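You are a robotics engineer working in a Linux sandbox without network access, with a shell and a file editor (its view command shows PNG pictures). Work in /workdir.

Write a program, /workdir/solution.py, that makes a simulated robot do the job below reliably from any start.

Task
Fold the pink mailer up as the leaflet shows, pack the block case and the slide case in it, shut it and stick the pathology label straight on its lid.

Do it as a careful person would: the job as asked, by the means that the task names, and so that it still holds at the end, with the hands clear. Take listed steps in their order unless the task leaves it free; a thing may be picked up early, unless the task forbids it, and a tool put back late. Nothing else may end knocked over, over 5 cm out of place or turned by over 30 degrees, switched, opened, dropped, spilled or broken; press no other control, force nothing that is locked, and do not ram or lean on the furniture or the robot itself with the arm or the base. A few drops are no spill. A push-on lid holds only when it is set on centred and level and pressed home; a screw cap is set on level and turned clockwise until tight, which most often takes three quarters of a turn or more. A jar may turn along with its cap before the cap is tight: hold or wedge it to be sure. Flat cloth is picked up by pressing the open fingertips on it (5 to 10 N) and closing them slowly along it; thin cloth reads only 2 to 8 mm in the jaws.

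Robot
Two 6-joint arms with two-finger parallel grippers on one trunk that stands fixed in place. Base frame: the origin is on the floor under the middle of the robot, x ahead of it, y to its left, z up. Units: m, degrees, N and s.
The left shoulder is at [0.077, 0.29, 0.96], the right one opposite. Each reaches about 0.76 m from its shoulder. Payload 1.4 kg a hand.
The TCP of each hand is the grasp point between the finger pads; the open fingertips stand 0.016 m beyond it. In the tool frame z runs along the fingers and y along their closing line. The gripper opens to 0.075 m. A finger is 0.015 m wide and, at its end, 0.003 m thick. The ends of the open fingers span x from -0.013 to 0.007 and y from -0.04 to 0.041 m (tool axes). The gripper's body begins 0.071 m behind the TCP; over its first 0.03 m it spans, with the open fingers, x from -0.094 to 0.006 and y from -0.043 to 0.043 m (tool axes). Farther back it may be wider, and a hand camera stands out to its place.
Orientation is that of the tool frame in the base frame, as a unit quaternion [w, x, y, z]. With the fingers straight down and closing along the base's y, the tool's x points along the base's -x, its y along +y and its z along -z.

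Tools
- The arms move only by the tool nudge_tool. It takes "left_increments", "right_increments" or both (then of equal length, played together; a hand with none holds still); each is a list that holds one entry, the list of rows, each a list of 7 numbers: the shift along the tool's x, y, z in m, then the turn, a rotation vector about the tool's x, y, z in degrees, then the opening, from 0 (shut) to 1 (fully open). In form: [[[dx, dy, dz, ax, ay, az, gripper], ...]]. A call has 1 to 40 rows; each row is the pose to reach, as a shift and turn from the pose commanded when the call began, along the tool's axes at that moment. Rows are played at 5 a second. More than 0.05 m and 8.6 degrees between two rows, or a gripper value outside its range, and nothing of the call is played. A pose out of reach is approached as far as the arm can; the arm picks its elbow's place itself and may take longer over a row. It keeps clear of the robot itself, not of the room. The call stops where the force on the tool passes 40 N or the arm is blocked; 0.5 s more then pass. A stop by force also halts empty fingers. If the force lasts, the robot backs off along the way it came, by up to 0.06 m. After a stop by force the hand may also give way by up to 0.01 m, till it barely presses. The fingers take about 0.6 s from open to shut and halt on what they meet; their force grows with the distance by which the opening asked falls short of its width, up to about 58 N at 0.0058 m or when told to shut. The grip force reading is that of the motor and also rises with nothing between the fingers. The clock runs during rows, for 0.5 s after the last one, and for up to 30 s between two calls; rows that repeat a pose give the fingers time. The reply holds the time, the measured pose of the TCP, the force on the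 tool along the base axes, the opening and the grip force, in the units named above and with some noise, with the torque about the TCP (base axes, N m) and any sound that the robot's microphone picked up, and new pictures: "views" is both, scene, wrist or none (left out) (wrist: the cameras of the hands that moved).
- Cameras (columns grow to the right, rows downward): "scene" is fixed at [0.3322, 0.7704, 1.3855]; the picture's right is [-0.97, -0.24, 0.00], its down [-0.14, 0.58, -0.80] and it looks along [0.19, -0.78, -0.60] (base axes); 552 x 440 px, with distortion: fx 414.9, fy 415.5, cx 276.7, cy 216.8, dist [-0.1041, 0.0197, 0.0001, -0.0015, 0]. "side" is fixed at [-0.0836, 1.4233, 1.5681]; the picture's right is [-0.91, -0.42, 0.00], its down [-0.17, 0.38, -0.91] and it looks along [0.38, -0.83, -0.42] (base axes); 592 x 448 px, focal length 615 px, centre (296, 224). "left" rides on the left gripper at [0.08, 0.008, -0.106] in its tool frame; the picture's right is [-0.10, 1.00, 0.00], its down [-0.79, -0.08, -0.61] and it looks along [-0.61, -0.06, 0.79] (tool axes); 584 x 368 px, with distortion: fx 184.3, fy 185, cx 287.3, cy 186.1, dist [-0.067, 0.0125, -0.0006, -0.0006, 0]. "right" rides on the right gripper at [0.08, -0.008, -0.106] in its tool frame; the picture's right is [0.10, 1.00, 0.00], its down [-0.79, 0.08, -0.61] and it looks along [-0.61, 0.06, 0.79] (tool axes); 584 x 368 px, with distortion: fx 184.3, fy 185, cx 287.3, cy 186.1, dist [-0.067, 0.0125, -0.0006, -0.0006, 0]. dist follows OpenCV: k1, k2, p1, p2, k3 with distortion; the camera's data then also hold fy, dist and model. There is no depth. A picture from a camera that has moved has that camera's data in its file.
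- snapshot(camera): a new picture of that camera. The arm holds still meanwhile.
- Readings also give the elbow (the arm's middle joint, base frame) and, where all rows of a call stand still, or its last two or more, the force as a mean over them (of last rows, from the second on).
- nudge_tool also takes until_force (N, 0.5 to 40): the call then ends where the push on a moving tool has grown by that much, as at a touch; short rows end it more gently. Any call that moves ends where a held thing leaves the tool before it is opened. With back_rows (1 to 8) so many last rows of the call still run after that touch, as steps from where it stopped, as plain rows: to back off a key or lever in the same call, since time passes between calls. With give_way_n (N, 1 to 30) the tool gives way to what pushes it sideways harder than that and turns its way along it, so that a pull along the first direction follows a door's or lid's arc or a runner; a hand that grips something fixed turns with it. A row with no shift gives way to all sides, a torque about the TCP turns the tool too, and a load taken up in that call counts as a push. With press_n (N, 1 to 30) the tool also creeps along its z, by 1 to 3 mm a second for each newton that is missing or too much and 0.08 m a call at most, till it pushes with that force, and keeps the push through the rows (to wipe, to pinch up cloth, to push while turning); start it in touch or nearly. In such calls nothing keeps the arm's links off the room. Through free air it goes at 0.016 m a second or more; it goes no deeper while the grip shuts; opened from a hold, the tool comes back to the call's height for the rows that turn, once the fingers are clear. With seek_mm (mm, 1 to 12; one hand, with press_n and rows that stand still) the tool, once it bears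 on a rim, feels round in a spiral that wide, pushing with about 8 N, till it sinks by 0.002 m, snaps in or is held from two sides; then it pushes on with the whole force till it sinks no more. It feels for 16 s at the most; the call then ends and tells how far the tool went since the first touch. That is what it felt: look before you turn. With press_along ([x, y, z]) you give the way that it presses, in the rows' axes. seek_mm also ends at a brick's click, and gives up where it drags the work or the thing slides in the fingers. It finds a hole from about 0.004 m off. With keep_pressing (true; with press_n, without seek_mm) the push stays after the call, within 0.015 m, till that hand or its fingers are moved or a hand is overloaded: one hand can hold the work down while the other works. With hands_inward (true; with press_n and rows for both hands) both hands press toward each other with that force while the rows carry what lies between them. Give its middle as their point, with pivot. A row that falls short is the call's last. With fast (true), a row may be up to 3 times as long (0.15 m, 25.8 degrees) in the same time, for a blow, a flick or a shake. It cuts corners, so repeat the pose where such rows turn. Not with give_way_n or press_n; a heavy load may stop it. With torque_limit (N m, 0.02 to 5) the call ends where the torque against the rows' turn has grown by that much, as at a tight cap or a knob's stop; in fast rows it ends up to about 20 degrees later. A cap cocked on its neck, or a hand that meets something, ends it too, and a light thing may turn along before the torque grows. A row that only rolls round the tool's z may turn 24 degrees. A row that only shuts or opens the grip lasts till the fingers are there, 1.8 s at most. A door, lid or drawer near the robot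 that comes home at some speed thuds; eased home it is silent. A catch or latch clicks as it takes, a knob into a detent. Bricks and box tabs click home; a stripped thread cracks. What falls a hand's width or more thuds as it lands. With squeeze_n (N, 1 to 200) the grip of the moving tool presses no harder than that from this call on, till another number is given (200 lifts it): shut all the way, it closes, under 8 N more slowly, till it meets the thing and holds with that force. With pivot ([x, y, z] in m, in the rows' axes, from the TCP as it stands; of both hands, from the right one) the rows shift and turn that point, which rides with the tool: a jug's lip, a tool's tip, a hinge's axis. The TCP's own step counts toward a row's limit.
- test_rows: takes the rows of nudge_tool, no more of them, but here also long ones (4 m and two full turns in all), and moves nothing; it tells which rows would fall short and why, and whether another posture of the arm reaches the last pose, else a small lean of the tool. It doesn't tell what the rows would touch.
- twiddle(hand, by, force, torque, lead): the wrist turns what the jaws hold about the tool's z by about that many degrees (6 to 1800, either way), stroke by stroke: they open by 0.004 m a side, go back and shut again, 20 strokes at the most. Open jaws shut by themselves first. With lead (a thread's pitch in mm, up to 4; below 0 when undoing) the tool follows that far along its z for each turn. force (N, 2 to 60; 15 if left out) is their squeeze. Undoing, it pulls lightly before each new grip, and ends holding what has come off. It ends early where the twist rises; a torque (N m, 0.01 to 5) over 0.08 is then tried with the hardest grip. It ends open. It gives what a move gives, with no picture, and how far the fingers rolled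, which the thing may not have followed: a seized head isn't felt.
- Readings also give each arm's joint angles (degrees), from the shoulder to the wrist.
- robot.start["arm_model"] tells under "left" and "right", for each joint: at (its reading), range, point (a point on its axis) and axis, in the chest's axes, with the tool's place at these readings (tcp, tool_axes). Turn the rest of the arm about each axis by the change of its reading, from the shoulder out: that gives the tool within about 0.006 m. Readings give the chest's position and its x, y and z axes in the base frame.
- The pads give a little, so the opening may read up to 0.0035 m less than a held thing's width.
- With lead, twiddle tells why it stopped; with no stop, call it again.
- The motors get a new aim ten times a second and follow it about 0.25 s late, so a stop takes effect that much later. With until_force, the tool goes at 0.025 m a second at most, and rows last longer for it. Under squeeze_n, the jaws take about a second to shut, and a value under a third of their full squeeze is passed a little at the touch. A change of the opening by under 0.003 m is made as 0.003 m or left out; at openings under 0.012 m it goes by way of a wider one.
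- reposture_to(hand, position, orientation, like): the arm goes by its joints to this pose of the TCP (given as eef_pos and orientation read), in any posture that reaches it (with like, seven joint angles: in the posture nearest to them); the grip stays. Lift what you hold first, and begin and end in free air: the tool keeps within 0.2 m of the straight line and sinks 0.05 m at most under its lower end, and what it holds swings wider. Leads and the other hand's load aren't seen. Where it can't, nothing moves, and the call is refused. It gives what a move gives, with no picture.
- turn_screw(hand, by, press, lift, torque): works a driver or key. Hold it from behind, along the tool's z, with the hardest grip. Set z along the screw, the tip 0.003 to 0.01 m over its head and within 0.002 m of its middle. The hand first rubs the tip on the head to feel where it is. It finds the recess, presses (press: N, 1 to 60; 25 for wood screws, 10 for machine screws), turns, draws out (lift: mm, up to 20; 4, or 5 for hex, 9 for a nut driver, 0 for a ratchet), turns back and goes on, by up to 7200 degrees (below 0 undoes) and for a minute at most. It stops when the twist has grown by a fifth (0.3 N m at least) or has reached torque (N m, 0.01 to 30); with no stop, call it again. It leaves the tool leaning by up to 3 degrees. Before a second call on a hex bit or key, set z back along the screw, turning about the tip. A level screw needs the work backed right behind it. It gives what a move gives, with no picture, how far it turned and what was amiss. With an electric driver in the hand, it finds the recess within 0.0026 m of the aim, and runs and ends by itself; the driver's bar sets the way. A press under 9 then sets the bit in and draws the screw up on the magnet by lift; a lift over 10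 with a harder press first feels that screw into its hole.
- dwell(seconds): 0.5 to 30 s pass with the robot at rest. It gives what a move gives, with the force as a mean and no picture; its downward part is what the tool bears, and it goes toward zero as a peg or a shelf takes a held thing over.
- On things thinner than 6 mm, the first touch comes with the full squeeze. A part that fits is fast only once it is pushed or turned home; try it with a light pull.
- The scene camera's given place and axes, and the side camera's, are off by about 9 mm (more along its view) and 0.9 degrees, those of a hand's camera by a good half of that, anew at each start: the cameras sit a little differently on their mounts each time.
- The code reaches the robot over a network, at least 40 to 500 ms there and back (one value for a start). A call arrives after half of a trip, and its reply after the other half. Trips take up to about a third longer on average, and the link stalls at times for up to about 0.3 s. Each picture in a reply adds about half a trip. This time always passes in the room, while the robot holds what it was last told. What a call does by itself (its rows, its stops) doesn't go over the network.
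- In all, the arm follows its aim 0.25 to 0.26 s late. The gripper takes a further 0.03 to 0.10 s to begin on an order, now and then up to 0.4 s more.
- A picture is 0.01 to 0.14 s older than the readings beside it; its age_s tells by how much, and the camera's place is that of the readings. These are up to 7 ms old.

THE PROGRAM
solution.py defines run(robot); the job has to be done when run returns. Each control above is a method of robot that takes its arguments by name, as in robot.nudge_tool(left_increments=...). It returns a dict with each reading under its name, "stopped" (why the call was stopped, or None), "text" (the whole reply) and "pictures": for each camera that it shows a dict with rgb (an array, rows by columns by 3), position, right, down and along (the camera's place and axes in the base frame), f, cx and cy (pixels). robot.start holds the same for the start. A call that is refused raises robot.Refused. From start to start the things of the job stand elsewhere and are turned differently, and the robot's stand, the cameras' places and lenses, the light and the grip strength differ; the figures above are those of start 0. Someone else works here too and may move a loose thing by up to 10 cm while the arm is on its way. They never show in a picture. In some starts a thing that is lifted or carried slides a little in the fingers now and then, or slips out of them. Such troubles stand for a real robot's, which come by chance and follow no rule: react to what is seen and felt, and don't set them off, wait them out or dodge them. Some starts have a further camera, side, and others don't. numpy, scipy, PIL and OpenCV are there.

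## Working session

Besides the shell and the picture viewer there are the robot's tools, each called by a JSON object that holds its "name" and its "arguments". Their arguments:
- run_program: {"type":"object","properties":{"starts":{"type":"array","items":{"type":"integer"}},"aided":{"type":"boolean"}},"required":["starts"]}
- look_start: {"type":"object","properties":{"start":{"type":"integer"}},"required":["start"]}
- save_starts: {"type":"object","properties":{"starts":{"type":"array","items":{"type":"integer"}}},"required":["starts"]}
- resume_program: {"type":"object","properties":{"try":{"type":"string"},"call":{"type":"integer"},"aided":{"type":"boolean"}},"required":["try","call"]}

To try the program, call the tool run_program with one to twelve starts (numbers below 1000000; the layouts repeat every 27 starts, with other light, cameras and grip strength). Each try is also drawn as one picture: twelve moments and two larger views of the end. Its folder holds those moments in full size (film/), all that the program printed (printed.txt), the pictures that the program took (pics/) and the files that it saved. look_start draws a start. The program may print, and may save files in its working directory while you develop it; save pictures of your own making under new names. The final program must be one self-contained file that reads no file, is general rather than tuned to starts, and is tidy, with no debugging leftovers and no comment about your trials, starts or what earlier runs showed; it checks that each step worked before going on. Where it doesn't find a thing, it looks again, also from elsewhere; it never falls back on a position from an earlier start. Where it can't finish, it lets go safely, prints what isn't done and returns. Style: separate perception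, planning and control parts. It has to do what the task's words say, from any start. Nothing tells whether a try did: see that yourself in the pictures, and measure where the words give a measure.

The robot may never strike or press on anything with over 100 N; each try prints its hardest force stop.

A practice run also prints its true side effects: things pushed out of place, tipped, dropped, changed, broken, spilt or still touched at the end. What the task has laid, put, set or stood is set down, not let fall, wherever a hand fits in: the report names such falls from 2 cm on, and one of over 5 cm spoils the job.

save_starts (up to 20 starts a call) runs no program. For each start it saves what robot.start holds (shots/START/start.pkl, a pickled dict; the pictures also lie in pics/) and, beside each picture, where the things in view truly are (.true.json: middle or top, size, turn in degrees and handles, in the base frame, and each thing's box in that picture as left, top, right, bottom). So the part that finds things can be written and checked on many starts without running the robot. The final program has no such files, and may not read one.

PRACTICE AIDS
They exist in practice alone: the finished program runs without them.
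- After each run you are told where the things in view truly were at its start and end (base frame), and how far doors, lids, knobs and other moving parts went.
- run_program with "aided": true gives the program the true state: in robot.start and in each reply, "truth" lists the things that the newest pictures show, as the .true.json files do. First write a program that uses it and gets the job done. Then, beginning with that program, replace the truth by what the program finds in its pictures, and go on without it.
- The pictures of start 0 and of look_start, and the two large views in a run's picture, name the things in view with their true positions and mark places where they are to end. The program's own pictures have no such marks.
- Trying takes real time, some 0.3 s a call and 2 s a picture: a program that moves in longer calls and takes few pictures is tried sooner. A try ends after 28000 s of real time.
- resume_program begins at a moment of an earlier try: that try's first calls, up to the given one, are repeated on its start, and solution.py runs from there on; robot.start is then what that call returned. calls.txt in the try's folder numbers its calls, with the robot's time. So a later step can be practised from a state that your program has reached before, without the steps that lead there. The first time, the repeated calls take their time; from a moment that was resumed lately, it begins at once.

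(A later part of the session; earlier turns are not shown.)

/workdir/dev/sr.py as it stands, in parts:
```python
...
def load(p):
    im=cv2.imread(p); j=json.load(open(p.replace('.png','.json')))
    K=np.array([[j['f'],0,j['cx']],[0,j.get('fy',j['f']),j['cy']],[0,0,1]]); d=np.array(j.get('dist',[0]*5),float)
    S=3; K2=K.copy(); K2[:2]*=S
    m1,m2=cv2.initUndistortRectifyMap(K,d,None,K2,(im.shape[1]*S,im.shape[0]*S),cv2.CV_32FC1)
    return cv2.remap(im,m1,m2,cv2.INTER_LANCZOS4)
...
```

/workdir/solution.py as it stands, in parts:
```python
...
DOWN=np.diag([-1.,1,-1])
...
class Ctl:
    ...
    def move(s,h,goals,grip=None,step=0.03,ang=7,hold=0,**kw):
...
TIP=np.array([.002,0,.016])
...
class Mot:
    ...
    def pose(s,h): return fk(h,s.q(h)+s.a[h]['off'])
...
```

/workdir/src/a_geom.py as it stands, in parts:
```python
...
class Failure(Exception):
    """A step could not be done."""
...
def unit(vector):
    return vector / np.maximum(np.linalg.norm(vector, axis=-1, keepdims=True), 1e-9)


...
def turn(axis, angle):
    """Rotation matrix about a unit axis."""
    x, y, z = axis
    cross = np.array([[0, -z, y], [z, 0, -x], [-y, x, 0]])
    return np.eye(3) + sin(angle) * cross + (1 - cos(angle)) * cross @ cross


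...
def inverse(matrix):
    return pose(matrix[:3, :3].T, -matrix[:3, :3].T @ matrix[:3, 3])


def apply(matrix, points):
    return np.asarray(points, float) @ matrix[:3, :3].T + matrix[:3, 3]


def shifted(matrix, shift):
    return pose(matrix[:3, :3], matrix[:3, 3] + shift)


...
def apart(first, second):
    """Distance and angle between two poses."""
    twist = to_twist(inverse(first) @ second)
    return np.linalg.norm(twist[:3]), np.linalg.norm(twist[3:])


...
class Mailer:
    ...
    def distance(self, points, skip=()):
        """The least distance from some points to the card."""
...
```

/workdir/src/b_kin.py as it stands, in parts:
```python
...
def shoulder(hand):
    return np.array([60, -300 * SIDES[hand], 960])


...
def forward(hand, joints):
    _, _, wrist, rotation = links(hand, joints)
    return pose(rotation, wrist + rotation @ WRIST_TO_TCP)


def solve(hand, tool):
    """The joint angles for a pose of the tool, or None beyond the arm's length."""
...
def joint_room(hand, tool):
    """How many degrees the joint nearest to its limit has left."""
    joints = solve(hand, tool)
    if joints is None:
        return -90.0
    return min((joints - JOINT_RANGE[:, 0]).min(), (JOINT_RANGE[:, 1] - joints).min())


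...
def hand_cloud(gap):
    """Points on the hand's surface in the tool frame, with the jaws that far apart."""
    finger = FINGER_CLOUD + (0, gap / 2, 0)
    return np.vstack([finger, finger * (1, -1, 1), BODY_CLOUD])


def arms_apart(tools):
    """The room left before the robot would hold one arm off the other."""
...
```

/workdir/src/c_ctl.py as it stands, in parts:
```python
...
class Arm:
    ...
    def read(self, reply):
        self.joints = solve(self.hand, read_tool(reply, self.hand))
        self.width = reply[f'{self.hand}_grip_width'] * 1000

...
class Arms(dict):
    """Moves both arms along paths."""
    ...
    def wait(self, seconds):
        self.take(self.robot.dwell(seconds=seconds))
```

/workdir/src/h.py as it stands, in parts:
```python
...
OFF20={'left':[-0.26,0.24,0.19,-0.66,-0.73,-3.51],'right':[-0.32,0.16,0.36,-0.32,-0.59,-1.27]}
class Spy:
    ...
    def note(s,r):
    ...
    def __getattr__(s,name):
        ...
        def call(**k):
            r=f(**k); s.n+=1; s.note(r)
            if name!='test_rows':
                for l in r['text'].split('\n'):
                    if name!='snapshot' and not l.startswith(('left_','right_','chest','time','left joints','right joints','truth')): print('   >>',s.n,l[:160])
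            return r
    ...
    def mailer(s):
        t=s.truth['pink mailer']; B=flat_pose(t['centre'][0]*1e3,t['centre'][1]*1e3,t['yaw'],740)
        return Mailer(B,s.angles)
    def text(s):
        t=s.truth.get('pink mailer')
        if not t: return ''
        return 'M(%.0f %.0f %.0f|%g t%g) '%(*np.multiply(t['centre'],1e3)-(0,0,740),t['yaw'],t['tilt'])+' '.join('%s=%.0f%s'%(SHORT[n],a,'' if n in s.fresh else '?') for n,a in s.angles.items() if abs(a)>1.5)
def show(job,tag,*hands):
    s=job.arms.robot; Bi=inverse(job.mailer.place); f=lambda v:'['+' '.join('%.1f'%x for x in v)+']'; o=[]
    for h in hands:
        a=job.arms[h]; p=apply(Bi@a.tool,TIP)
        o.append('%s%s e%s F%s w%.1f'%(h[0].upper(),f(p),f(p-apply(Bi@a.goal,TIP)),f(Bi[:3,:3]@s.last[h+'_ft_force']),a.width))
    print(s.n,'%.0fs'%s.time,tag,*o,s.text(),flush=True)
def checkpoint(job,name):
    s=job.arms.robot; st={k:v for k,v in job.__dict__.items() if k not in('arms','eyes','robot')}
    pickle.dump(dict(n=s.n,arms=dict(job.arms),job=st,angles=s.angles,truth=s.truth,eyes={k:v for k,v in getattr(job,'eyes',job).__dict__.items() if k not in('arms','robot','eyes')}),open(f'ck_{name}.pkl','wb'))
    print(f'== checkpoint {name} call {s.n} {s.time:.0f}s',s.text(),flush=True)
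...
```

```bash
cd /workdir; cat > src/e_plan.py <<'E'
# ----------------------------------------------------------------------------------------------
# Planning
# ----------------------------------------------------------------------------------------------

UPRIGHT = np.array([[0, -1, 0], [-1, 0, 0], [0, 0, -1.0]])
PARK = {hand: pose(DOWN, (310, -340 * SIDES[hand], 930)) for hand in HANDS}
LIFT_TILT = 15
LIFT_GAP = 38.0


def aim(back=0.0, right=0.0, spin=0.0):
    """A tool rotation in the mailer's frame: fingers down and closing along x, then spun about
    the vertical, then pointed toward the lid and toward the right by so many degrees."""
    return turn(Y, -right) @ turn(X, back) @ turn(Z, spin) @ UPRIGHT


def reaching(rotation, point, with_point=TIP):
    """The tool's pose that brings a point of the tool to a point in space."""
    return pose(rotation, point - rotation @ with_point)


def backed_off(tool, distance):
    return shifted(tool, -distance * tool[:3, 2])


def pad_corner(rotation, facing, gap):
    """The lowest corner of the pad that faces a given way, in the tool frame."""
    x = np.clip(1.5 - 40 * rotation[2, 0], -4, 7)
    return np.array([x, -np.sign(rotation[:, 1] @ facing) * gap / 2, TIP[2]])


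def pinch_grasp(x, y, heading, flip):
    """A grasp on the card in the flat blank: the tips at (x, y), the fingers pointing along
    heading (degrees from x); flip chooses on which face the tool's y stands."""
    along, normal = np.array([cos(heading), sin(heading), 0]), flip * Z
    return reaching(np.array([np.cross(normal, along), normal, along]).T, (x, y, HALF_CARD))


class Planner:
    """Judges poses and finds ways through free air."""

    def __init__(self, arms):
        self.arms = arms
        self.obstacles = []

    def clearance(self, hand, tool, gap, mailer, other=None, skip=(), fingers=True):
        """The least room around a hand, in mm; joint limits count a mm for a degree."""
        room = joint_room(hand, tool)
        if room < -20:
            return room
        cloud = apply(tool, hand_cloud(gap) if fingers else BODY_CLOUD)
        rooms = [2 * room, cloud[:, 2].min() - mailer.place[2, 3], mailer.distance(cloud, skip),
                 np.maximum(cloud[:, 0] - 160, cloud[:, 2] - 960).min()]
        for place, half_size in self.obstacles:
            rooms.append((abs(apply(inverse(place), cloud)) - half_size).max(1).min())
        other_tool, other_gap = other or (self.arms[OTHER[hand]].goal, self.arms[OTHER[hand]].gap)
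        if apart(tool, other_tool)[0] < 420:
            tree = cKDTree(apply(other_tool, hand_cloud(other_gap)))
            rooms.append(min(tree.query(cloud, distance_upper_bound=60)[0].min(), 60) - 8)
        rooms.append(arms_apart({hand: tool, OTHER[hand]: other_tool}) + 10)
        return min(rooms)

    def joint_line(self, hand, start, end):
        first, last = solve(hand, start), solve(hand, end)
        count = int(max(apart(start, end)[0] / 35, abs(last - first).max() / 6.5)) + 1
        return [forward(hand, first + (last - first) * (step + 1) / count) for step in range(count)]

    def route(self, hand, goal, gap, mailer):
        """Ways from where the hand is to a goal, around whatever stands between."""
        arm = self.arms[hand]
        if joint_room(hand, goal) < -6:
            raise Failure(f'a place is out of the {hand} arm\'s reach')
        wide = max(gap, arm.gap)

        def raised(tool, rise):
            for back in (0, 30, 60, 100):
                above = shifted(tool, rise * Z + back * unit((shoulder(hand) - tool[:3, 3]) * (1, 1, 0)))
                if joint_room(hand, above) > 0:
                    return [above]
            return []

        detours = [[]] + [raised(arm.goal, first) + middle + raised(goal, second)
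                          for middle in ([], [PARK[hand]])
                          for first, second in ((40, 40), (0, 90), (90, 0), (90, 90), (160, 160))]
        enough = min(14, *(self.clearance(hand, tool, wide, mailer) - 1 for tool in (arm.goal, goal)))
        best = (-np.inf, None)
        for detour in detours:
            stops = [arm.goal, *detour, goal]
            tools = [tool for a, b in zip(stops, stops[1:]) for tool in self.joint_line(hand, a, b)]
            room = min(self.clearance(hand, tool, wide, mailer) for tool in tools)
            if room > best[0]:
                best = (room, tools)
            if room >= enough:
                break
        if best[0] < min(enough, 2):
            raise Failure(f'no free way for the {hand} hand')
        return [Way(tool, gap, NO_FORCE, rows=1) for tool in best[1]]


E
cat > src/f_job.py <<'E'
# ----------------------------------------------------------------------------------------------
# The job
# ----------------------------------------------------------------------------------------------


class Job:
    def __init__(self, robot):
        self.arms = Arms(robot)
        self.planner = Planner(self.arms)
        self.mailer = None

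    def look(self):
        self.mailer = self.arms.robot.mailer()

    def turned(self, rotation):
        return self.mailer.place[:3, :3] @ rotation

    def travel(self, hand, goal, gap):
        self.arms.move(**{hand: self.planner.route(hand, goal, gap, self.mailer)})

    def park(self, hand):
        self.travel(hand, PARK[hand], self.arms[hand].gap)

    def best(self, hand, plans, gap=0.0, fingers=False):
        """Of several lists of (tool, mailer), the first that has room enough, else the roomiest."""
        best = (-np.inf, None)
        for key, plan in plans:
            room = min(self.planner.clearance(hand, tool, gap, mailer, fingers=fingers) for tool, mailer in plan)
            if room > best[0]:
                best = (room, key)
            if room > 14:
                break
        print('   best', hand, best)
        if best[0] < 0:
            raise Failure(f'no room for the {hand} hand')
        return best[1]

    def press(self, hand, x, y, force=7.0, leans=(10, 20, 30, 40), inward=25):
        """Hold the mailer down with the shut fingers."""
        point = apply(self.mailer.place, (x, y, CARD))

        def tool(lean):
            return reaching(self.turned(aim(lean, -SIDES[hand] * inward)), point)

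        lean = self.best(hand, [(lean, [(tool(lean), self.mailer)]) for lean in leans])
        self.travel(hand, shifted(tool(lean), 25 * Z), 0.0)
        self.arms.move(**{hand: [Way(tool(lean), step=7), Way(force=-force * Z, rows=2)]})

    def unpress(self, hand):
        self.arms.move(**{hand: [Way(force=NO_FORCE, rows=2), Way(shifted(self.arms[hand].goal, 30 * Z))]})

    def lift(self, hand, name, edge, rotation):
        """Catch a flat flap's edge with a finger's pad, from the table."""
        outward = self.turned(PANELS[name].outward)
        corner = pad_corner(rotation, -outward, LIFT_GAP)
        start = self.mailer.point(name, *edge, 0)

        def pad(out, up):
            return reaching(rotation, start + out * outward + up * Z, corner)

        self.travel(hand, pad(7, 25), LIFT_GAP)
        self.arms.move(**{hand: [Way(pad(7, 6), step=8), Way(pad(6, -5), step=3)]})
        table = apply(self.arms[hand].tool, corner)[2] - start[2]
        show(self, 'touch %.1f' % table, hand)
        self.arms.move(**{hand: [Way(pad(2, table + 0.7), rows=2), Way(pad(-14, table + 1.5), step=3)]})
        show(self, 'edge', hand)
        return pad, table

    def overfold_flat(self, hand, name, edge, rotation, angle, seconds, report=False):
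        length = (np.r_[edge, 0] - PANELS[name].hinge) @ PANELS[name].outward
        pad, table = self.lift(hand, name, edge, rotation)

        def arc(radius, angle, out=0.0, up=0.0):
            return pad(radius * cos(angle) + HALF_CARD * sin(angle) - length + out,
                       table + HALF_CARD + radius * sin(angle) - HALF_CARD * cos(angle) + up)

        self.arms.move(**{hand: [Way(arc(length, a, -15, 3), step=3) for a in range(5, 46, 8)]})
        show(self, 'lifted', hand)
        radius = length - 14
        self.arms.move(**{hand: [Way(arc(radius - 6, a), step=4) for a in (55, 65, 75)]})
        show(self, 'slid', hand)
        for a in (90, 120, angle):
            self.arms.move(**{hand: [Way(arc(radius, b), step=6) for b in (a - 15, a)]})
            show(self, 'fold %d' % a, hand)
        self.arms.wait(seconds)
        show(self, 'held', hand)
        self.arms.move(**{hand: [Way(arc(radius, a), step=8) for a in (130, 110, 85)]
                          + [Way(shifted(arc(radius, 85), 50 * Z))]})
        show(self, 'released', hand)

    def front_wall(self):
        self.press('left', -62, 30)
        self.overfold_flat('right', 'front', (45, -114.5), self.turned(aim(LIFT_TILT, 0, 90)), 150, 8)


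E
cat > dev/m1.py <<'E'
def run(robot):
    job=Job(Spy(robot))
    for h in HANDS: job.arms[h].offsets=np.array(OFF20[h]); job.arms[h].goal=job.arms[h].tool
    job.look(); job.park('right'); job.park('left'); checkpoint(job,'start')
    job.front_wall(); checkpoint(job,'front')
E
./mk dev/m1.py
cat > dev/fake.py <<'E'
# kinematic stand-in for the robot: runs solution.py offline to catch planning errors.  fake.py START [ckpt]
import sys,pickle,json,os,numpy as np
from scipy.spatial.transform import Rotation as R_
os.makedirs('/tmp/fake',exist_ok=True); os.chdir('/tmp/fake')
G={'__name__':'sol'}; exec(compile(open('/workdir/solution.py').read(),'solution.py','exec'),G)
class Fake:
    class Refused(Exception): pass
    def __init__(s,n):
        s.start=pickle.load(open(f'/workdir/shots/{n}/start.pkl','rb')); s.r={k:v for k,v in s.start.items() if k!='pictures'}
        s.start['truth']=json.load(open(f'/workdir/shots/{n}/pics/000_scene.true.json'))['things']; s.r['truth']=[]
        s.cmd={h:G['read_tool'](s.start,h) for h in('left','right')}; s.r['text']=''; s.r['stopped']=None
    def nudge_tool(s,**k):
        for h in s.cmd:
            if h+'_increments' in k:
                rows=np.array(k[h+'_increments'][0]); assert len(rows)<=40
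                s.cmd[h]=M=s.cmd[h]@G['from_twist'](rows[-1,:6]*[1e3,1e3,1e3,1,1,1]); x,y,z,w=R_.from_matrix(M[:3,:3]).as_quat()
                s.r[h+'_eef_pos']=M[:3,3]/1e3; s.r[h+'_orientation']=[w,x,y,z]; s.r[h+'_grip_width']=max(rows[-1,6]*.075,.002)
        s.r['time']+=len(rows)*.2+.7; return dict(s.r)
    def dwell(s,seconds): s.r['time']+=seconds; return dict(s.r)
    def snapshot(s,camera): return dict(text='',stopped=None,pictures={camera:s.start['pictures'].get(camera)})
f=Fake(int(sys.argv[1]))
if len(sys.argv)>2:
    import __main__; __main__.Arm=G['Arm']
G['FAKE']=f; G['run'](f)
E
sed -i 's/^def checkpoint(job,name):/def plain(v): return {"__m":1,"place":v.place,"angles":v.angles} if isinstance(v,Mailer) else v\ndef unplain(v): return Mailer(v["place"],v["angles"]) if isinstance(v,dict) and "__m" in v else v\ndef checkpoint(job,name):/' src/h.py
python3 - <<'E'
s=open('/workdir/src/h.py').read()
a=s.index("    s=job.arms.robot; st="); 
s=s[:a]+'''    s=job.arms.robot; own=lambda o:{k:plain(v) for k,v in o.__dict__.items() if k not in('arms','eyes','robot','planner')}
    pickle.dump(dict(n=s.n,arms={h:job.arms[h].__dict__ for h in HANDS},job=own(job),planner=own(job.planner),angles=s.angles,truth=s.truth,eyes=own(job.eyes) if hasattr(job,'eyes') else {}),open(f'ck_{name}.pkl','wb'))
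    print(f'== checkpoint {name} call {s.n} {s.time:.0f}s',s.text(),flush=True)
def restore(job,path):
    d=pickle.load(open('/workdir/runs/'+path+'.pkl','rb')); s=job.arms.robot
    s.n=d['n']; s.angles=d['angles']; s.truth=d['truth']
    for o,k in((job,'job'),(job.planner,'planner'),(getattr(job,'eyes',None),'eyes')):
        if o is not None: o.__dict__.update({a:unplain(b) for a,b in d[k].items()})
    for h in HANDS:
        job.arms[h].__dict__.update(d['arms'][h])
        if 'FAKE' in globals(): FAKE.cmd[h]=job.arms[h].command; FAKE.nudge_tool(**{h+'_increments':[[[0]*6+[job.arms[h].gap/75]]]})
    if 'FAKE' not in globals(): s.note(s.start)
'''
open('/workdir/src/h.py','w').write(s)
E
./mk dev/m1.py; time python3 dev/fake.py 20
```

```text
   >> 1 
   >> 2 
== checkpoint start call 2 4s M(389 33 1|-87 t0) 
   best left (40, 10)
   >> 3 
   >> 4 
   >> 5 
   >> 6 
6 17s touch -14.7 R[51.7 -105.6 -10.2] e[6.7 -3.5 -10.1] F[0.4 0.4 0.0] w38.0 M(389 33 1|-87 t0) 
   >> 7 
7 19s edge R[47.2 -82.7 -13.7] e[2.2 -0.5 -5.5] F[0.4 0.4 0.0] w38.0 M(389 33 1|-87 t0) 
   >> 8 
8 24s lifted R[40.8 -59.5 48.3] e[-4.2 4.3 10.0] F[0.4 0.4 0.0] w38.0 M(389 33 1|-87 t0) 
   >> 9 
9 26s slid R[46.9 -46.0 27.2] e[1.9 -0.3 -5.6] F[0.4 0.4 0.0] w38.0 M(389 33 1|-87 t0) 
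   >> 10 
10 28s fold 90 R[46.9 -34.9 35.0] e[1.9 -0.3 -5.7] F[0.4 0.4 0.0] w38.0 M(389 33 1|-87 t0) 
   >> 11 
11 30s fold 120 R[47.1 -10.4 28.8] e[2.1 -0.4 -6.1] F[0.4 0.4 0.0] w38.0 M(389 33 1|-87 t0) 
   >> 12 
12 32s fold 150 R[42.7 12.5 11.4] e[-2.3 4.0 -6.1] F[0.4 0.4 0.0] w38.0 M(389 33 1|-87 t0) 
   >> 13 
13 40s held R[42.7 12.5 11.4] e[-2.3 4.0 -6.1] F[0.4 0.4 0.0] w38.0 M(389 33 1|-87 t0) 
   >> 14 
14 44s released R[41.2 -37.1 102.4] e[-3.8 1.8 12.0] F[0.4 0.4 0.0] w38.0 M(389 33 1|-87 t0) 
== checkpoint front call 14 44s M(389 33 1|-87 t0) 
real	0m0.502s
user	0m0.635s
sys	0m0.057s
```

```bash
cd /workdir; sed -i "s/if name!='snapshot' and not l.startswith/if l and name!='snapshot' and not l.startswith/" src/h.py; ./mk dev/m1.py
```

```text
(no output)
```

{"name": "run_program", "arguments": {"starts": [20], "aided": true}}

```text
start 20: the program ran to its end; ended at 46 s after 14 calls; force stops 0; side effects: post box is still touched; picture: runs/017_start20/film.png
truly, at the start (base frame, m): pink mailer middle [0.389, 0.033, 0.741], turned -87.0 degrees; block case middle [0.563, -0.236, 0.758], turned -87.0 degrees; pink mailer inside top [0.393, 0.034, 0.743], turned -87.0 degrees; slide case middle [0.491, -0.24, 0.757], turned -87.0 degrees; pathology label middle [0.664, -0.231, 0.823], turned -87.0 degrees; pink mailer front wall middle [0.306, 0.029, 0.741], turned to 0.0 degrees (shut 90.0, open 0.0); pink mailer left front ear middle [0.303, 0.132, 0.741], turned to -0.0 degrees (shut 90.0, open 0.0); pink mailer right front ear middle [0.312, -0.073, 0.741], turned to -0.0 degrees (shut 90.0, open 0.0); pink mailer left outer wall middle [0.384, 0.148, 0.741], turned to -0.0 degrees (shut 90.0, open 0.0); pink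 mailer right outer wall middle [0.395, -0.081, 0.741], turned to -0.0 degrees (shut 90.0, open 0.0); pink mailer right inner wall middle [0.398, -0.15, 0.741], turned to -0.0 degrees (shut 90.0, open 0.0); pink mailer left wall top middle [0.382, 0.183, 0.741], turned to -0.0 degrees (shut 90.0, open 0.0); pink mailer right wall top middle [0.396, -0.116, 0.741], turned to -0.0 degrees (shut 90.0, open 0.0); pink mailer back wall middle [0.472, 0.037, 0.741], turned to -0.0 degrees (shut 90.0, open 0.0); pink mailer left inner wall middle [0.38, 0.217, 0.741], turned to -0.0 degrees (shut 90.0, open 0.0); pink mailer left back ear middle [0.466, 0.14, 0.741], turned to 0.0 degrees (shut 90.0, open 0.0)
truly, at the end (base frame, m): pink mailer middle [0.389, 0.033, 0.741], turned -87.0 degrees; block case middle [0.563, -0.236, 0.758], turned -87.0 degrees; pink mailer inside top [0.393, 0.034, 0.743], turned -87.0 degrees; slide case middle [0.491, -0.24, 0.757], turned -87.0 degrees; pathology label middle [0.664, -0.231, 0.823], turned -87.0 degrees; pink mailer left outer wall middle [0.384, 0.148, 0.741], turned to 0.0 degrees (shut 90.0, open 0.0); pink mailer left back ear middle [0.466, 0.14, 0.741], turned to 0.0 degrees (shut 90.0, open 0.0); pink mailer left wall top middle [0.382, 0.183, 0.741], turned to -0.0 degrees (shut 90.0, open 0.0); pink mailer back wall middle [0.472, 0.037, 0.741], turned to 0.0 degrees (shut 90.0, open 0.0); pink mailer left front ear middle [0.303, 0.132, 0.741], turned to 0.0 degrees (shut 90.0, open 0.0); pink mailer left inner wall middle [0.38, 0.217, 0.741], turned to -0.0 degrees (shut 90.0, open 0.0); pink mailer front wall middle [0.306, 0.029, 0.742], turned to -0.0 degrees (shut 90.0, open 0.0); pink mailer right front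 ear middle [0.312, -0.073, 0.742], turned to -0.0 degrees (shut 90.0, open 0.0); pink mailer right outer wall middle [0.395, -0.081, 0.742], turned to -0.0 degrees (shut 90.0, open 0.0); pink mailer left lid wing middle [0.549, 0.136, 0.741], turned to 0.0 degrees (shut 90.0, open 0.0); pink mailer lid middle [0.553, 0.041, 0.741], turned to -0.0 degrees (shut 90.0, open 0.0)
truly, parts that move: pink mailer front wall turns from 90 (shut) to 0 (open) degrees: 0 at the start, 0 to 0 on the way, -0 at the end; pink mailer left front ear turns from 90 (shut) to 0 (open) degrees: -0 at the start, -0 to -0 on the way, 0 at the end; pink mailer right front ear turns from 90 (shut) to 0 (open) degrees: -0 at the start, -0 to -0 on the way, -0 at the end; pink mailer left outer wall turns from 90 (shut) to 0 (open) degrees: -0 at the start, -0 to -0 on the way, 0 at the end; pink mailer right outer wall turns from 90 (shut) to 0 (open) degrees: -0 at the start, -0 to -0 on the way, -0 at the end; pink mailer right inner wall turns from 90 (shut) to 0 (open) degrees: -0 at the start, -0 to -0 on the way, -0 at the end; pink mailer left wall top turns from 90 (shut) to 0 (open) degrees: -0 at the start, -0 to -0 on the way, -0 at the end; pink mailer right wall top turns from 90 (shut) to 0 (open) degrees: -0 at the start, -0 to -0 on the way, 0 at the end
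== checkpoint start call 2 5s M(389 33 1|-87 t0) 
   best left (40, 10)
6 18s touch -6.3 R[47.5 -103.1 -1.5] e[2.5 -1.0 -1.4] F[-0.6 -0.5 1.1] w38.0 M(389 33 1|-87 t0) 
7 20s edge R[47.6 -100.9 -2.4] e[2.6 -18.7 -2.5] F[1.2 -5.8 3.9] w38.0 M(389 33 1|-87 t0) 
8 25s lifted R[45.3 -65.9 43.4] e[0.3 -2.2 -3.2] F[-0.2 -1.0 -0.7] w38.0 M(389 33 1|-87 t0) 
9 27s slid R[44.4 -46.4 40.2] e[-0.6 -0.7 -1.0] F[0.8 -1.2 0.1] w38.0 M(389 33 1|-87 t0) 
10 29s fold 90 R[45.9 -35.2 47.9] e[0.9 -0.6 -1.2] F[1.9 -1.4 0.1] w38.0 M(389 33 1|-87 t0) 
11 31s fold 120 R[45.6 -10.9 42.1] e[0.6 -1.0 -1.2] F[2.3 -1.5 0.2] w38.0 M(389 33 1|-87 t0) 
12 34s fold 150 R[45.3 7.3 26.2] e[0.3 -1.2 0.3] F[1.8 -2.2 0.7] w38.0 M(389 33 1|-87 t0) 
13 42s held R[45.2 8.5 26.0] e[0.2 -0.1 0.1] F[0.7 -0.6 0.2] w38.0 M(389 33 1|-87 t0) 
14 46s released R[46.2 -37.8 97.6] e[1.2 1.2 -1.1] F[0.1 0.3 -1.3] w38.0 M(389 33 1|-87 t0) 
== checkpoint front call 14 46s M(389 33 1|-87 t0)
```

```bash
cd /workdir && ls . src dev runs | head -120
```

```text
.:
__pycache__
dev
mk
pics
runs
shots
solution.py
src
start0
v

dev:
an1.py
an2.py
an3.py
an4.py
an5.py
base0.py
blank.npy
carve.py
e1.py
e10.py
e2.py
e3.py
e4.py
e5.py
e6.py
e7.py
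e8.py
e9.py
fake.py
film.py
flat0.py
geom.py
kin0.py
lay.py
m1.py
mot0.py
pnp.pkl
poses.pkl
rect.py
sr.py

runs:
003_start0
004_start12
004_start20
004_start47
005_start20
006_start20
007_start20
008_start20
009_start20
010_start20
011_start20
012_start20
013_start20
014_start20
015_start20
016_start20
017_start20

src:
a_geom.py
b_kin.py
c_ctl.py
e_plan.py
f_job.py
h.py
```

```bash
cd /workdir && cat src/a_geom.py src/b_kin.py
```

```text
"""Fold a mailer, pack two cases in it, shut it and label it.

Lengths are in mm and angles in degrees; metres occur only where the robot is spoken to.
The mailer's frame has x to its right, y toward its lid and z up from the table.
"""
from collections import namedtuple

import cv2
import numpy as np
from scipy.ndimage import map_coordinates
from scipy.optimize import least_squares
from scipy.spatial import cKDTree
from scipy.spatial.transform import Rotation

# ----------------------------------------------------------------------------------------------
# Geometry
# ----------------------------------------------------------------------------------------------

X, Y, Z = np.eye(3)


class Failure(Exception):
    """A step could not be done."""


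def sin(angle):
    return np.sin(np.radians(angle))


def cos(angle):
    return np.cos(np.radians(angle))


def unit(vector):
    return vector / np.maximum(np.linalg.norm(vector, axis=-1, keepdims=True), 1e-9)


def wrap(angle, period=360):
    return (angle + period / 2) % period - period / 2


def turn(axis, angle):
    """Rotation matrix about a unit axis."""
    x, y, z = axis
    cross = np.array([[0, -z, y], [z, 0, -x], [-y, x, 0]])
    return np.eye(3) + sin(angle) * cross + (1 - cos(angle)) * cross @ cross


def pose(rotation=np.eye(3), position=(0, 0, 0)):
    matrix = np.eye(4)
    matrix[:3, :3], matrix[:3, 3] = rotation, position
    return matrix


def inverse(matrix):
    return pose(matrix[:3, :3].T, -matrix[:3, :3].T @ matrix[:3, 3])


def apply(matrix, points):
    return np.asarray(points, float) @ matrix[:3, :3].T + matrix[:3, 3]


def shifted(matrix, shift):
    return pose(matrix[:3, :3], matrix[:3, 3] + shift)


def to_twist(matrix):
    return np.r_[matrix[:3, 3], Rotation.from_matrix(matrix[:3, :3]).as_rotvec(degrees=True)]


def from_twist(twist):
    return pose(turn(unit(np.asarray(twist[3:], float)), np.linalg.norm(twist[3:])), twist[:3])


def blend(start, end, share):
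    return start @ from_twist(to_twist(inverse(start) @ end) * share)


def apart(first, second):
    """Distance and angle between two poses."""
    twist = to_twist(inverse(first) @ second)
    return np.linalg.norm(twist[:3]), np.linalg.norm(twist[3:])


def flat_pose(x, y, yaw, z):
    return pose(turn(Z, yaw), (x, y, z))


def yaw_of(matrix):
    return np.degrees(np.arctan2(matrix[1, 0], matrix[0, 0]))


def outline_distance(outline, points):
    """Distance in the plane from points to a polygon, negative inside it."""
    edges = np.roll(outline, -1, 0) - outline
    offsets = points[:, None] - outline
    along = np.clip((offsets * edges).sum(2) / (edges ** 2).sum(1), 0, 1)
    distance = np.linalg.norm(offsets - along[..., None] * edges, axis=2).min(1)
    spans = (offsets[..., 1] >= 0) != (offsets[..., 1] >= edges[:, 1])
    left = (edges[:, 0] * offsets[..., 1] > edges[:, 1] * offsets[..., 0]) == (edges[:, 1] > 0)
    return np.where((spans & left).sum(1) % 2, -distance, distance)


# ----------------------------------------------------------------------------------------------
# The mailer
# ----------------------------------------------------------------------------------------------

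CARD = 3.0
HALF_CARD = CARD / 2
SIDES = {'right': 1, 'left': -1}
Panel = namedtuple('Panel', 'parent hinge outward outline')


def build_panels():
    """Every panel as it lies in the flat blank, parents first."""
    panels = {}

    def add(name, parent, hinge, outward, outline, flip=(1, 1)):
        panels[name] = Panel(parent, np.r_[np.multiply(hinge, flip), HALF_CARD],
                             np.r_[np.multiply(outward, flip), 0], np.multiply(outline, flip) * 1.0)

    def both_halves(half):
        return half + [(-x, y) for x, y in reversed(half)]

    add('floor', None, (0, 0), (0, 1), both_halves([(83.3, -51.5), (83.3, 51.5)]))
    add('front', 'floor', (0, -51.5), (0, -1),
        both_halves([(80, -51.5), (80, -114.5), (10.5, -114.5), (8.5, -108.5), (3.5, -105)]))
    add('back', 'floor', (0, 51.5), (0, 1), both_halves([(80, 51.5), (80, 114.5)]))
    add('lid', 'back', (0, 114.5), (0, 1), both_halves([(72.3, 114.5), (72.3, 214)]))
    add('tuck', 'lid', (0, 214), (0, 1),
        both_halves([(68.3, 214), (68.3, 250), (66, 259), (58, 267.5), (48, 270.3)]))
    for side, sign in SIDES.items():
        for wall, flip in (('front', -1), ('back', 1)):
            add(f'{side} {wall} ear', wall, (80, 83), (1, 0),
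                [(80, 54.5), (124, 54.5), (128.3, 58), (128.3, 95.5), (104, 111), (80, 111.5)],
                (sign, flip))
        add(f'{side} outer', 'floor', (83.3, 0), (1, 0),
            [(83.3, -52), (146.3, -52), (146.3, 52), (83.3, 52)], (sign, 1))
        add(f'{side} top', f'{side} outer', (146.3, 0), (1, 0),
            [(146.3, -48.8), (153.1, -48.8), (153.1, 48.8), (146.3, 48.8)], (sign, 1))
        add(f'{side} inner', f'{side} top', (153.1, 0), (1, 0),
            [(153.1, -48.8), (215, -45.5), (215, 45.5), (153.1, 48.8)], (sign, 1))
        add(f'{side} wing', 'lid', (72.3, 170), (1, 0),
            [(72.3, 117), (80, 118.5), (92, 123.5), (103, 131), (116, 145), (126.5, 160),
             (126.5, 187.5), (72.3, 206.4)], (sign, 1))
    return panels


PANELS = build_panels()
CREASES = [name for name in PANELS if name != 'floor']


class Mailer:
    """Where the mailer stands and how far each crease is folded."""

    def __init__(self, place, angles=None):
        self.place = place
        self.angles = dict(angles or dict.fromkeys(CREASES, 0.0))

    def folded(self, angles):
        return Mailer(self.place, {**self.angles, **angles})

    def frames(self):
        """For each panel, the pose that takes it from the flat blank to the base frame."""
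        frames = {'floor': self.place}
        for name in CREASES:
            parent, hinge, (x, y, _), _ = PANELS[name]
            rotation = turn((y, -x, 0), self.angles[name])
            frames[name] = frames[parent] @ pose(rotation, hinge - rotation @ hinge)
        return frames

    def point(self, name, x, y, z=HALF_CARD):
        """A point given in the flat blank, where it now is."""
        return apply(self.frames()[name], (x, y, z))

    def distance(self, points, skip=()):
        """The least distance from some points to the card."""
        least = np.inf
        for name, frame in self.frames().items():
            if name in skip:
                continue
            outline = PANELS[name].outline
            local = apply(inverse(frame), points) - (0, 0, HALF_CARD)
            beside = np.maximum(outline.min(0) - local[:, :2], local[:, :2] - outline.max(0))
            local = local[np.maximum(beside.max(1), abs(local[:, 2])) < min(least, 40)]
            if len(local):
                beside = np.maximum(outline_distance(outline, local[:, :2]), 0)
                least = min(least, np.hypot(beside, local[:, 2]).min())
        return min(least - HALF_CARD, 40)


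# ----------------------------------------------------------------------------------------------
# The arms
# ----------------------------------------------------------------------------------------------

HANDS = ('left', 'right')
OTHER = {'left': 'right', 'right': 'left'}
DOWN = np.diag([-1.0, 1, -1])
JOINT_RANGE = np.array([[-148, 173], [-88, 118], [22, 175], [-88, 88], [2, 178], [-118, 118]])
JOINT_PLAY = np.array([0.37, 1.2, 0.8, 0.75, 0.68, 0.73])
JOINT_STIFFNESS = np.array([80, 80, 80, 10, 10, 10]) * 1000.0
UPPER_ARM, FOREARM, WRIST_LINK = np.array([0, 0, 264]), np.array([245, 0, 60]), np.array([0, 0, -74])
WRIST_TO_TCP = np.array([44, 0, 166.4])
STROKE = 75.0
TIP = np.array([1.5, 0, 16])
FINGER_Z = np.array([-60, -54, -48, -36, -24, -12, 0, 16])
FINGER_BACK = np.array([-94, -90, -74, -52, -40, -28, -16, -4])
FINGER_THICKNESS = np.array([25, 23, 21, 15, 11, 7, 4, 2.5])


def shoulder(hand):
    return np.array([60, -300 * SIDES[hand], 960])


def links(hand, joints):
    """The elbow, the two wrist joints and the tool's rotation."""
    sign = -SIDES[hand]
    swing = turn(Z, -sign * joints[0])
    pitch = swing @ turn(Y, joints[1] + joints[2] + joints[3] - 180)
    elbow = shoulder(hand) + swing @ (20 * X + turn(Y, joints[1]) @ UPPER_ARM)
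    wrist = elbow + swing @ turn(Y, joints[1] + joints[2] - 90) @ FOREARM
    rotation = pitch @ turn(X, sign * (joints[4] - 90)) @ turn(Z, sign * joints[5]) @ DOWN
    return elbow, wrist, wrist + pitch @ WRIST_LINK, rotation


def forward(hand, joints):
    _, _, wrist, rotation = links(hand, joints)
    return pose(rotation, wrist + rotation @ WRIST_TO_TCP)


def solve(hand, tool):
    """The joint angles for a pose of the tool, or None beyond the arm's length."""
    sign = -SIDES[hand]
    wrist = apply(tool, -WRIST_TO_TCP) - shoulder(hand)
    swing = np.degrees(np.arctan2(wrist[1], wrist[0]))
    back = turn(Z, -swing)
    rest = back @ tool[:3, :3] @ DOWN
    pitch, tilt, roll = np.degrees([np.arctan2(rest[0, 2], rest[2, 2]),
                                    -np.arcsin(np.clip(rest[1, 2], -1, 1)),
                                    np.arctan2(rest[1, 0], rest[1, 1])])
    x, _, z = back @ wrist - 20 * X - turn(Y, pitch) @ WRIST_LINK
    upper, fore = np.linalg.norm(UPPER_ARM), np.linalg.norm(FOREARM)
    cosine = (x * x + z * z - upper ** 2 - fore ** 2) / (2 * upper * fore)
    if abs(cosine) > 1:
        return None
    bend = np.arccos(cosine)
    lift = np.degrees(np.arctan2(x, z) - np.arctan2(fore * np.sin(bend), upper + fore * cosine))
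    elbow = np.degrees(bend + np.arctan2(FOREARM[2], FOREARM[0]))
    return np.array([-sign * swing, lift, elbow, pitch + 180 - lift - elbow,
                     90 + sign * tilt, sign * roll])


def joint_room(hand, tool):
    """How many degrees the joint nearest to its limit has left."""
    joints = solve(hand, tool)
    if joints is None:
        return -90.0
    return min((joints - JOINT_RANGE[:, 0]).min(), (JOINT_RANGE[:, 1] - joints).min())


def tip_jacobian(hand, joints):
    """The fingertips' shift for each radian of each joint."""
    tip = apply(forward(hand, joints), TIP)
    steps = [apply(forward(hand, joints + 0.01 * row), TIP) - tip for row in np.eye(6)]
    return np.array(steps).T / np.radians(0.01)


def finger_cloud():
    points = []
    for z in np.arange(16, -60, -5.0):
        back, thickness = np.interp(z, FINGER_Z, FINGER_BACK), np.interp(z, FINGER_Z, FINGER_THICKNESS)
        for x in np.linspace(back, 7, int((7 - back) / 7) + 2):
            points += [(x, 0, z), (x, thickness, z)]
    return np.array(points)


def body_cloud():
    palm = [(x, y, z) for x in np.linspace(-95, 8, 12) for y in np.linspace(-44, 44, 10)
            for z in (-60, -74, -88, -101) if z == -60 or abs(y) == 44 or x in (-95, 8)]
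    wrist = [(-44 + 32 * cos(a), 32 * sin(a), z) for a in range(0, 360, 30) for z in range(-110, -200, -14)]
    camera = [(x, y, z) for x in (68, 81, 94) for y in (-22, -8, 8, 22) for z in (-92, -110, -128)]
    stalk = [(x, 0, -125) for x in range(-10, 68, 10)]
    return np.array(palm + wrist + camera + stalk, float)


FINGER_CLOUD, BODY_CLOUD = finger_cloud(), body_cloud()


def hand_cloud(gap):
    """Points on the hand's surface in the tool frame, with the jaws that far apart."""
    finger = FINGER_CLOUD + (0, gap / 2, 0)
    return np.vstack([finger, finger * (1, -1, 1), BODY_CLOUD])


def arms_apart(tools):
    """The room left before the robot would hold one arm off the other."""
    parts = []
    for hand in HANDS:
        elbow, pitch, yaw, rotation = links(hand, solve(hand, tools[hand]))
        parts.append([np.linspace(a, b, 6) for a, b in
                      ((elbow, pitch), (pitch, yaw), (yaw, yaw + 66 * rotation[:, 2]))])
    needed = np.array([[150, 160, 170], [160, 125, 120], [170, 120, 85]])
    return min(np.linalg.norm(a[:, None] - b, axis=2).min() - needed[i, j]
               for i, a in enumerate(parts[0]) for j, b in enumerate(parts[1]))
```

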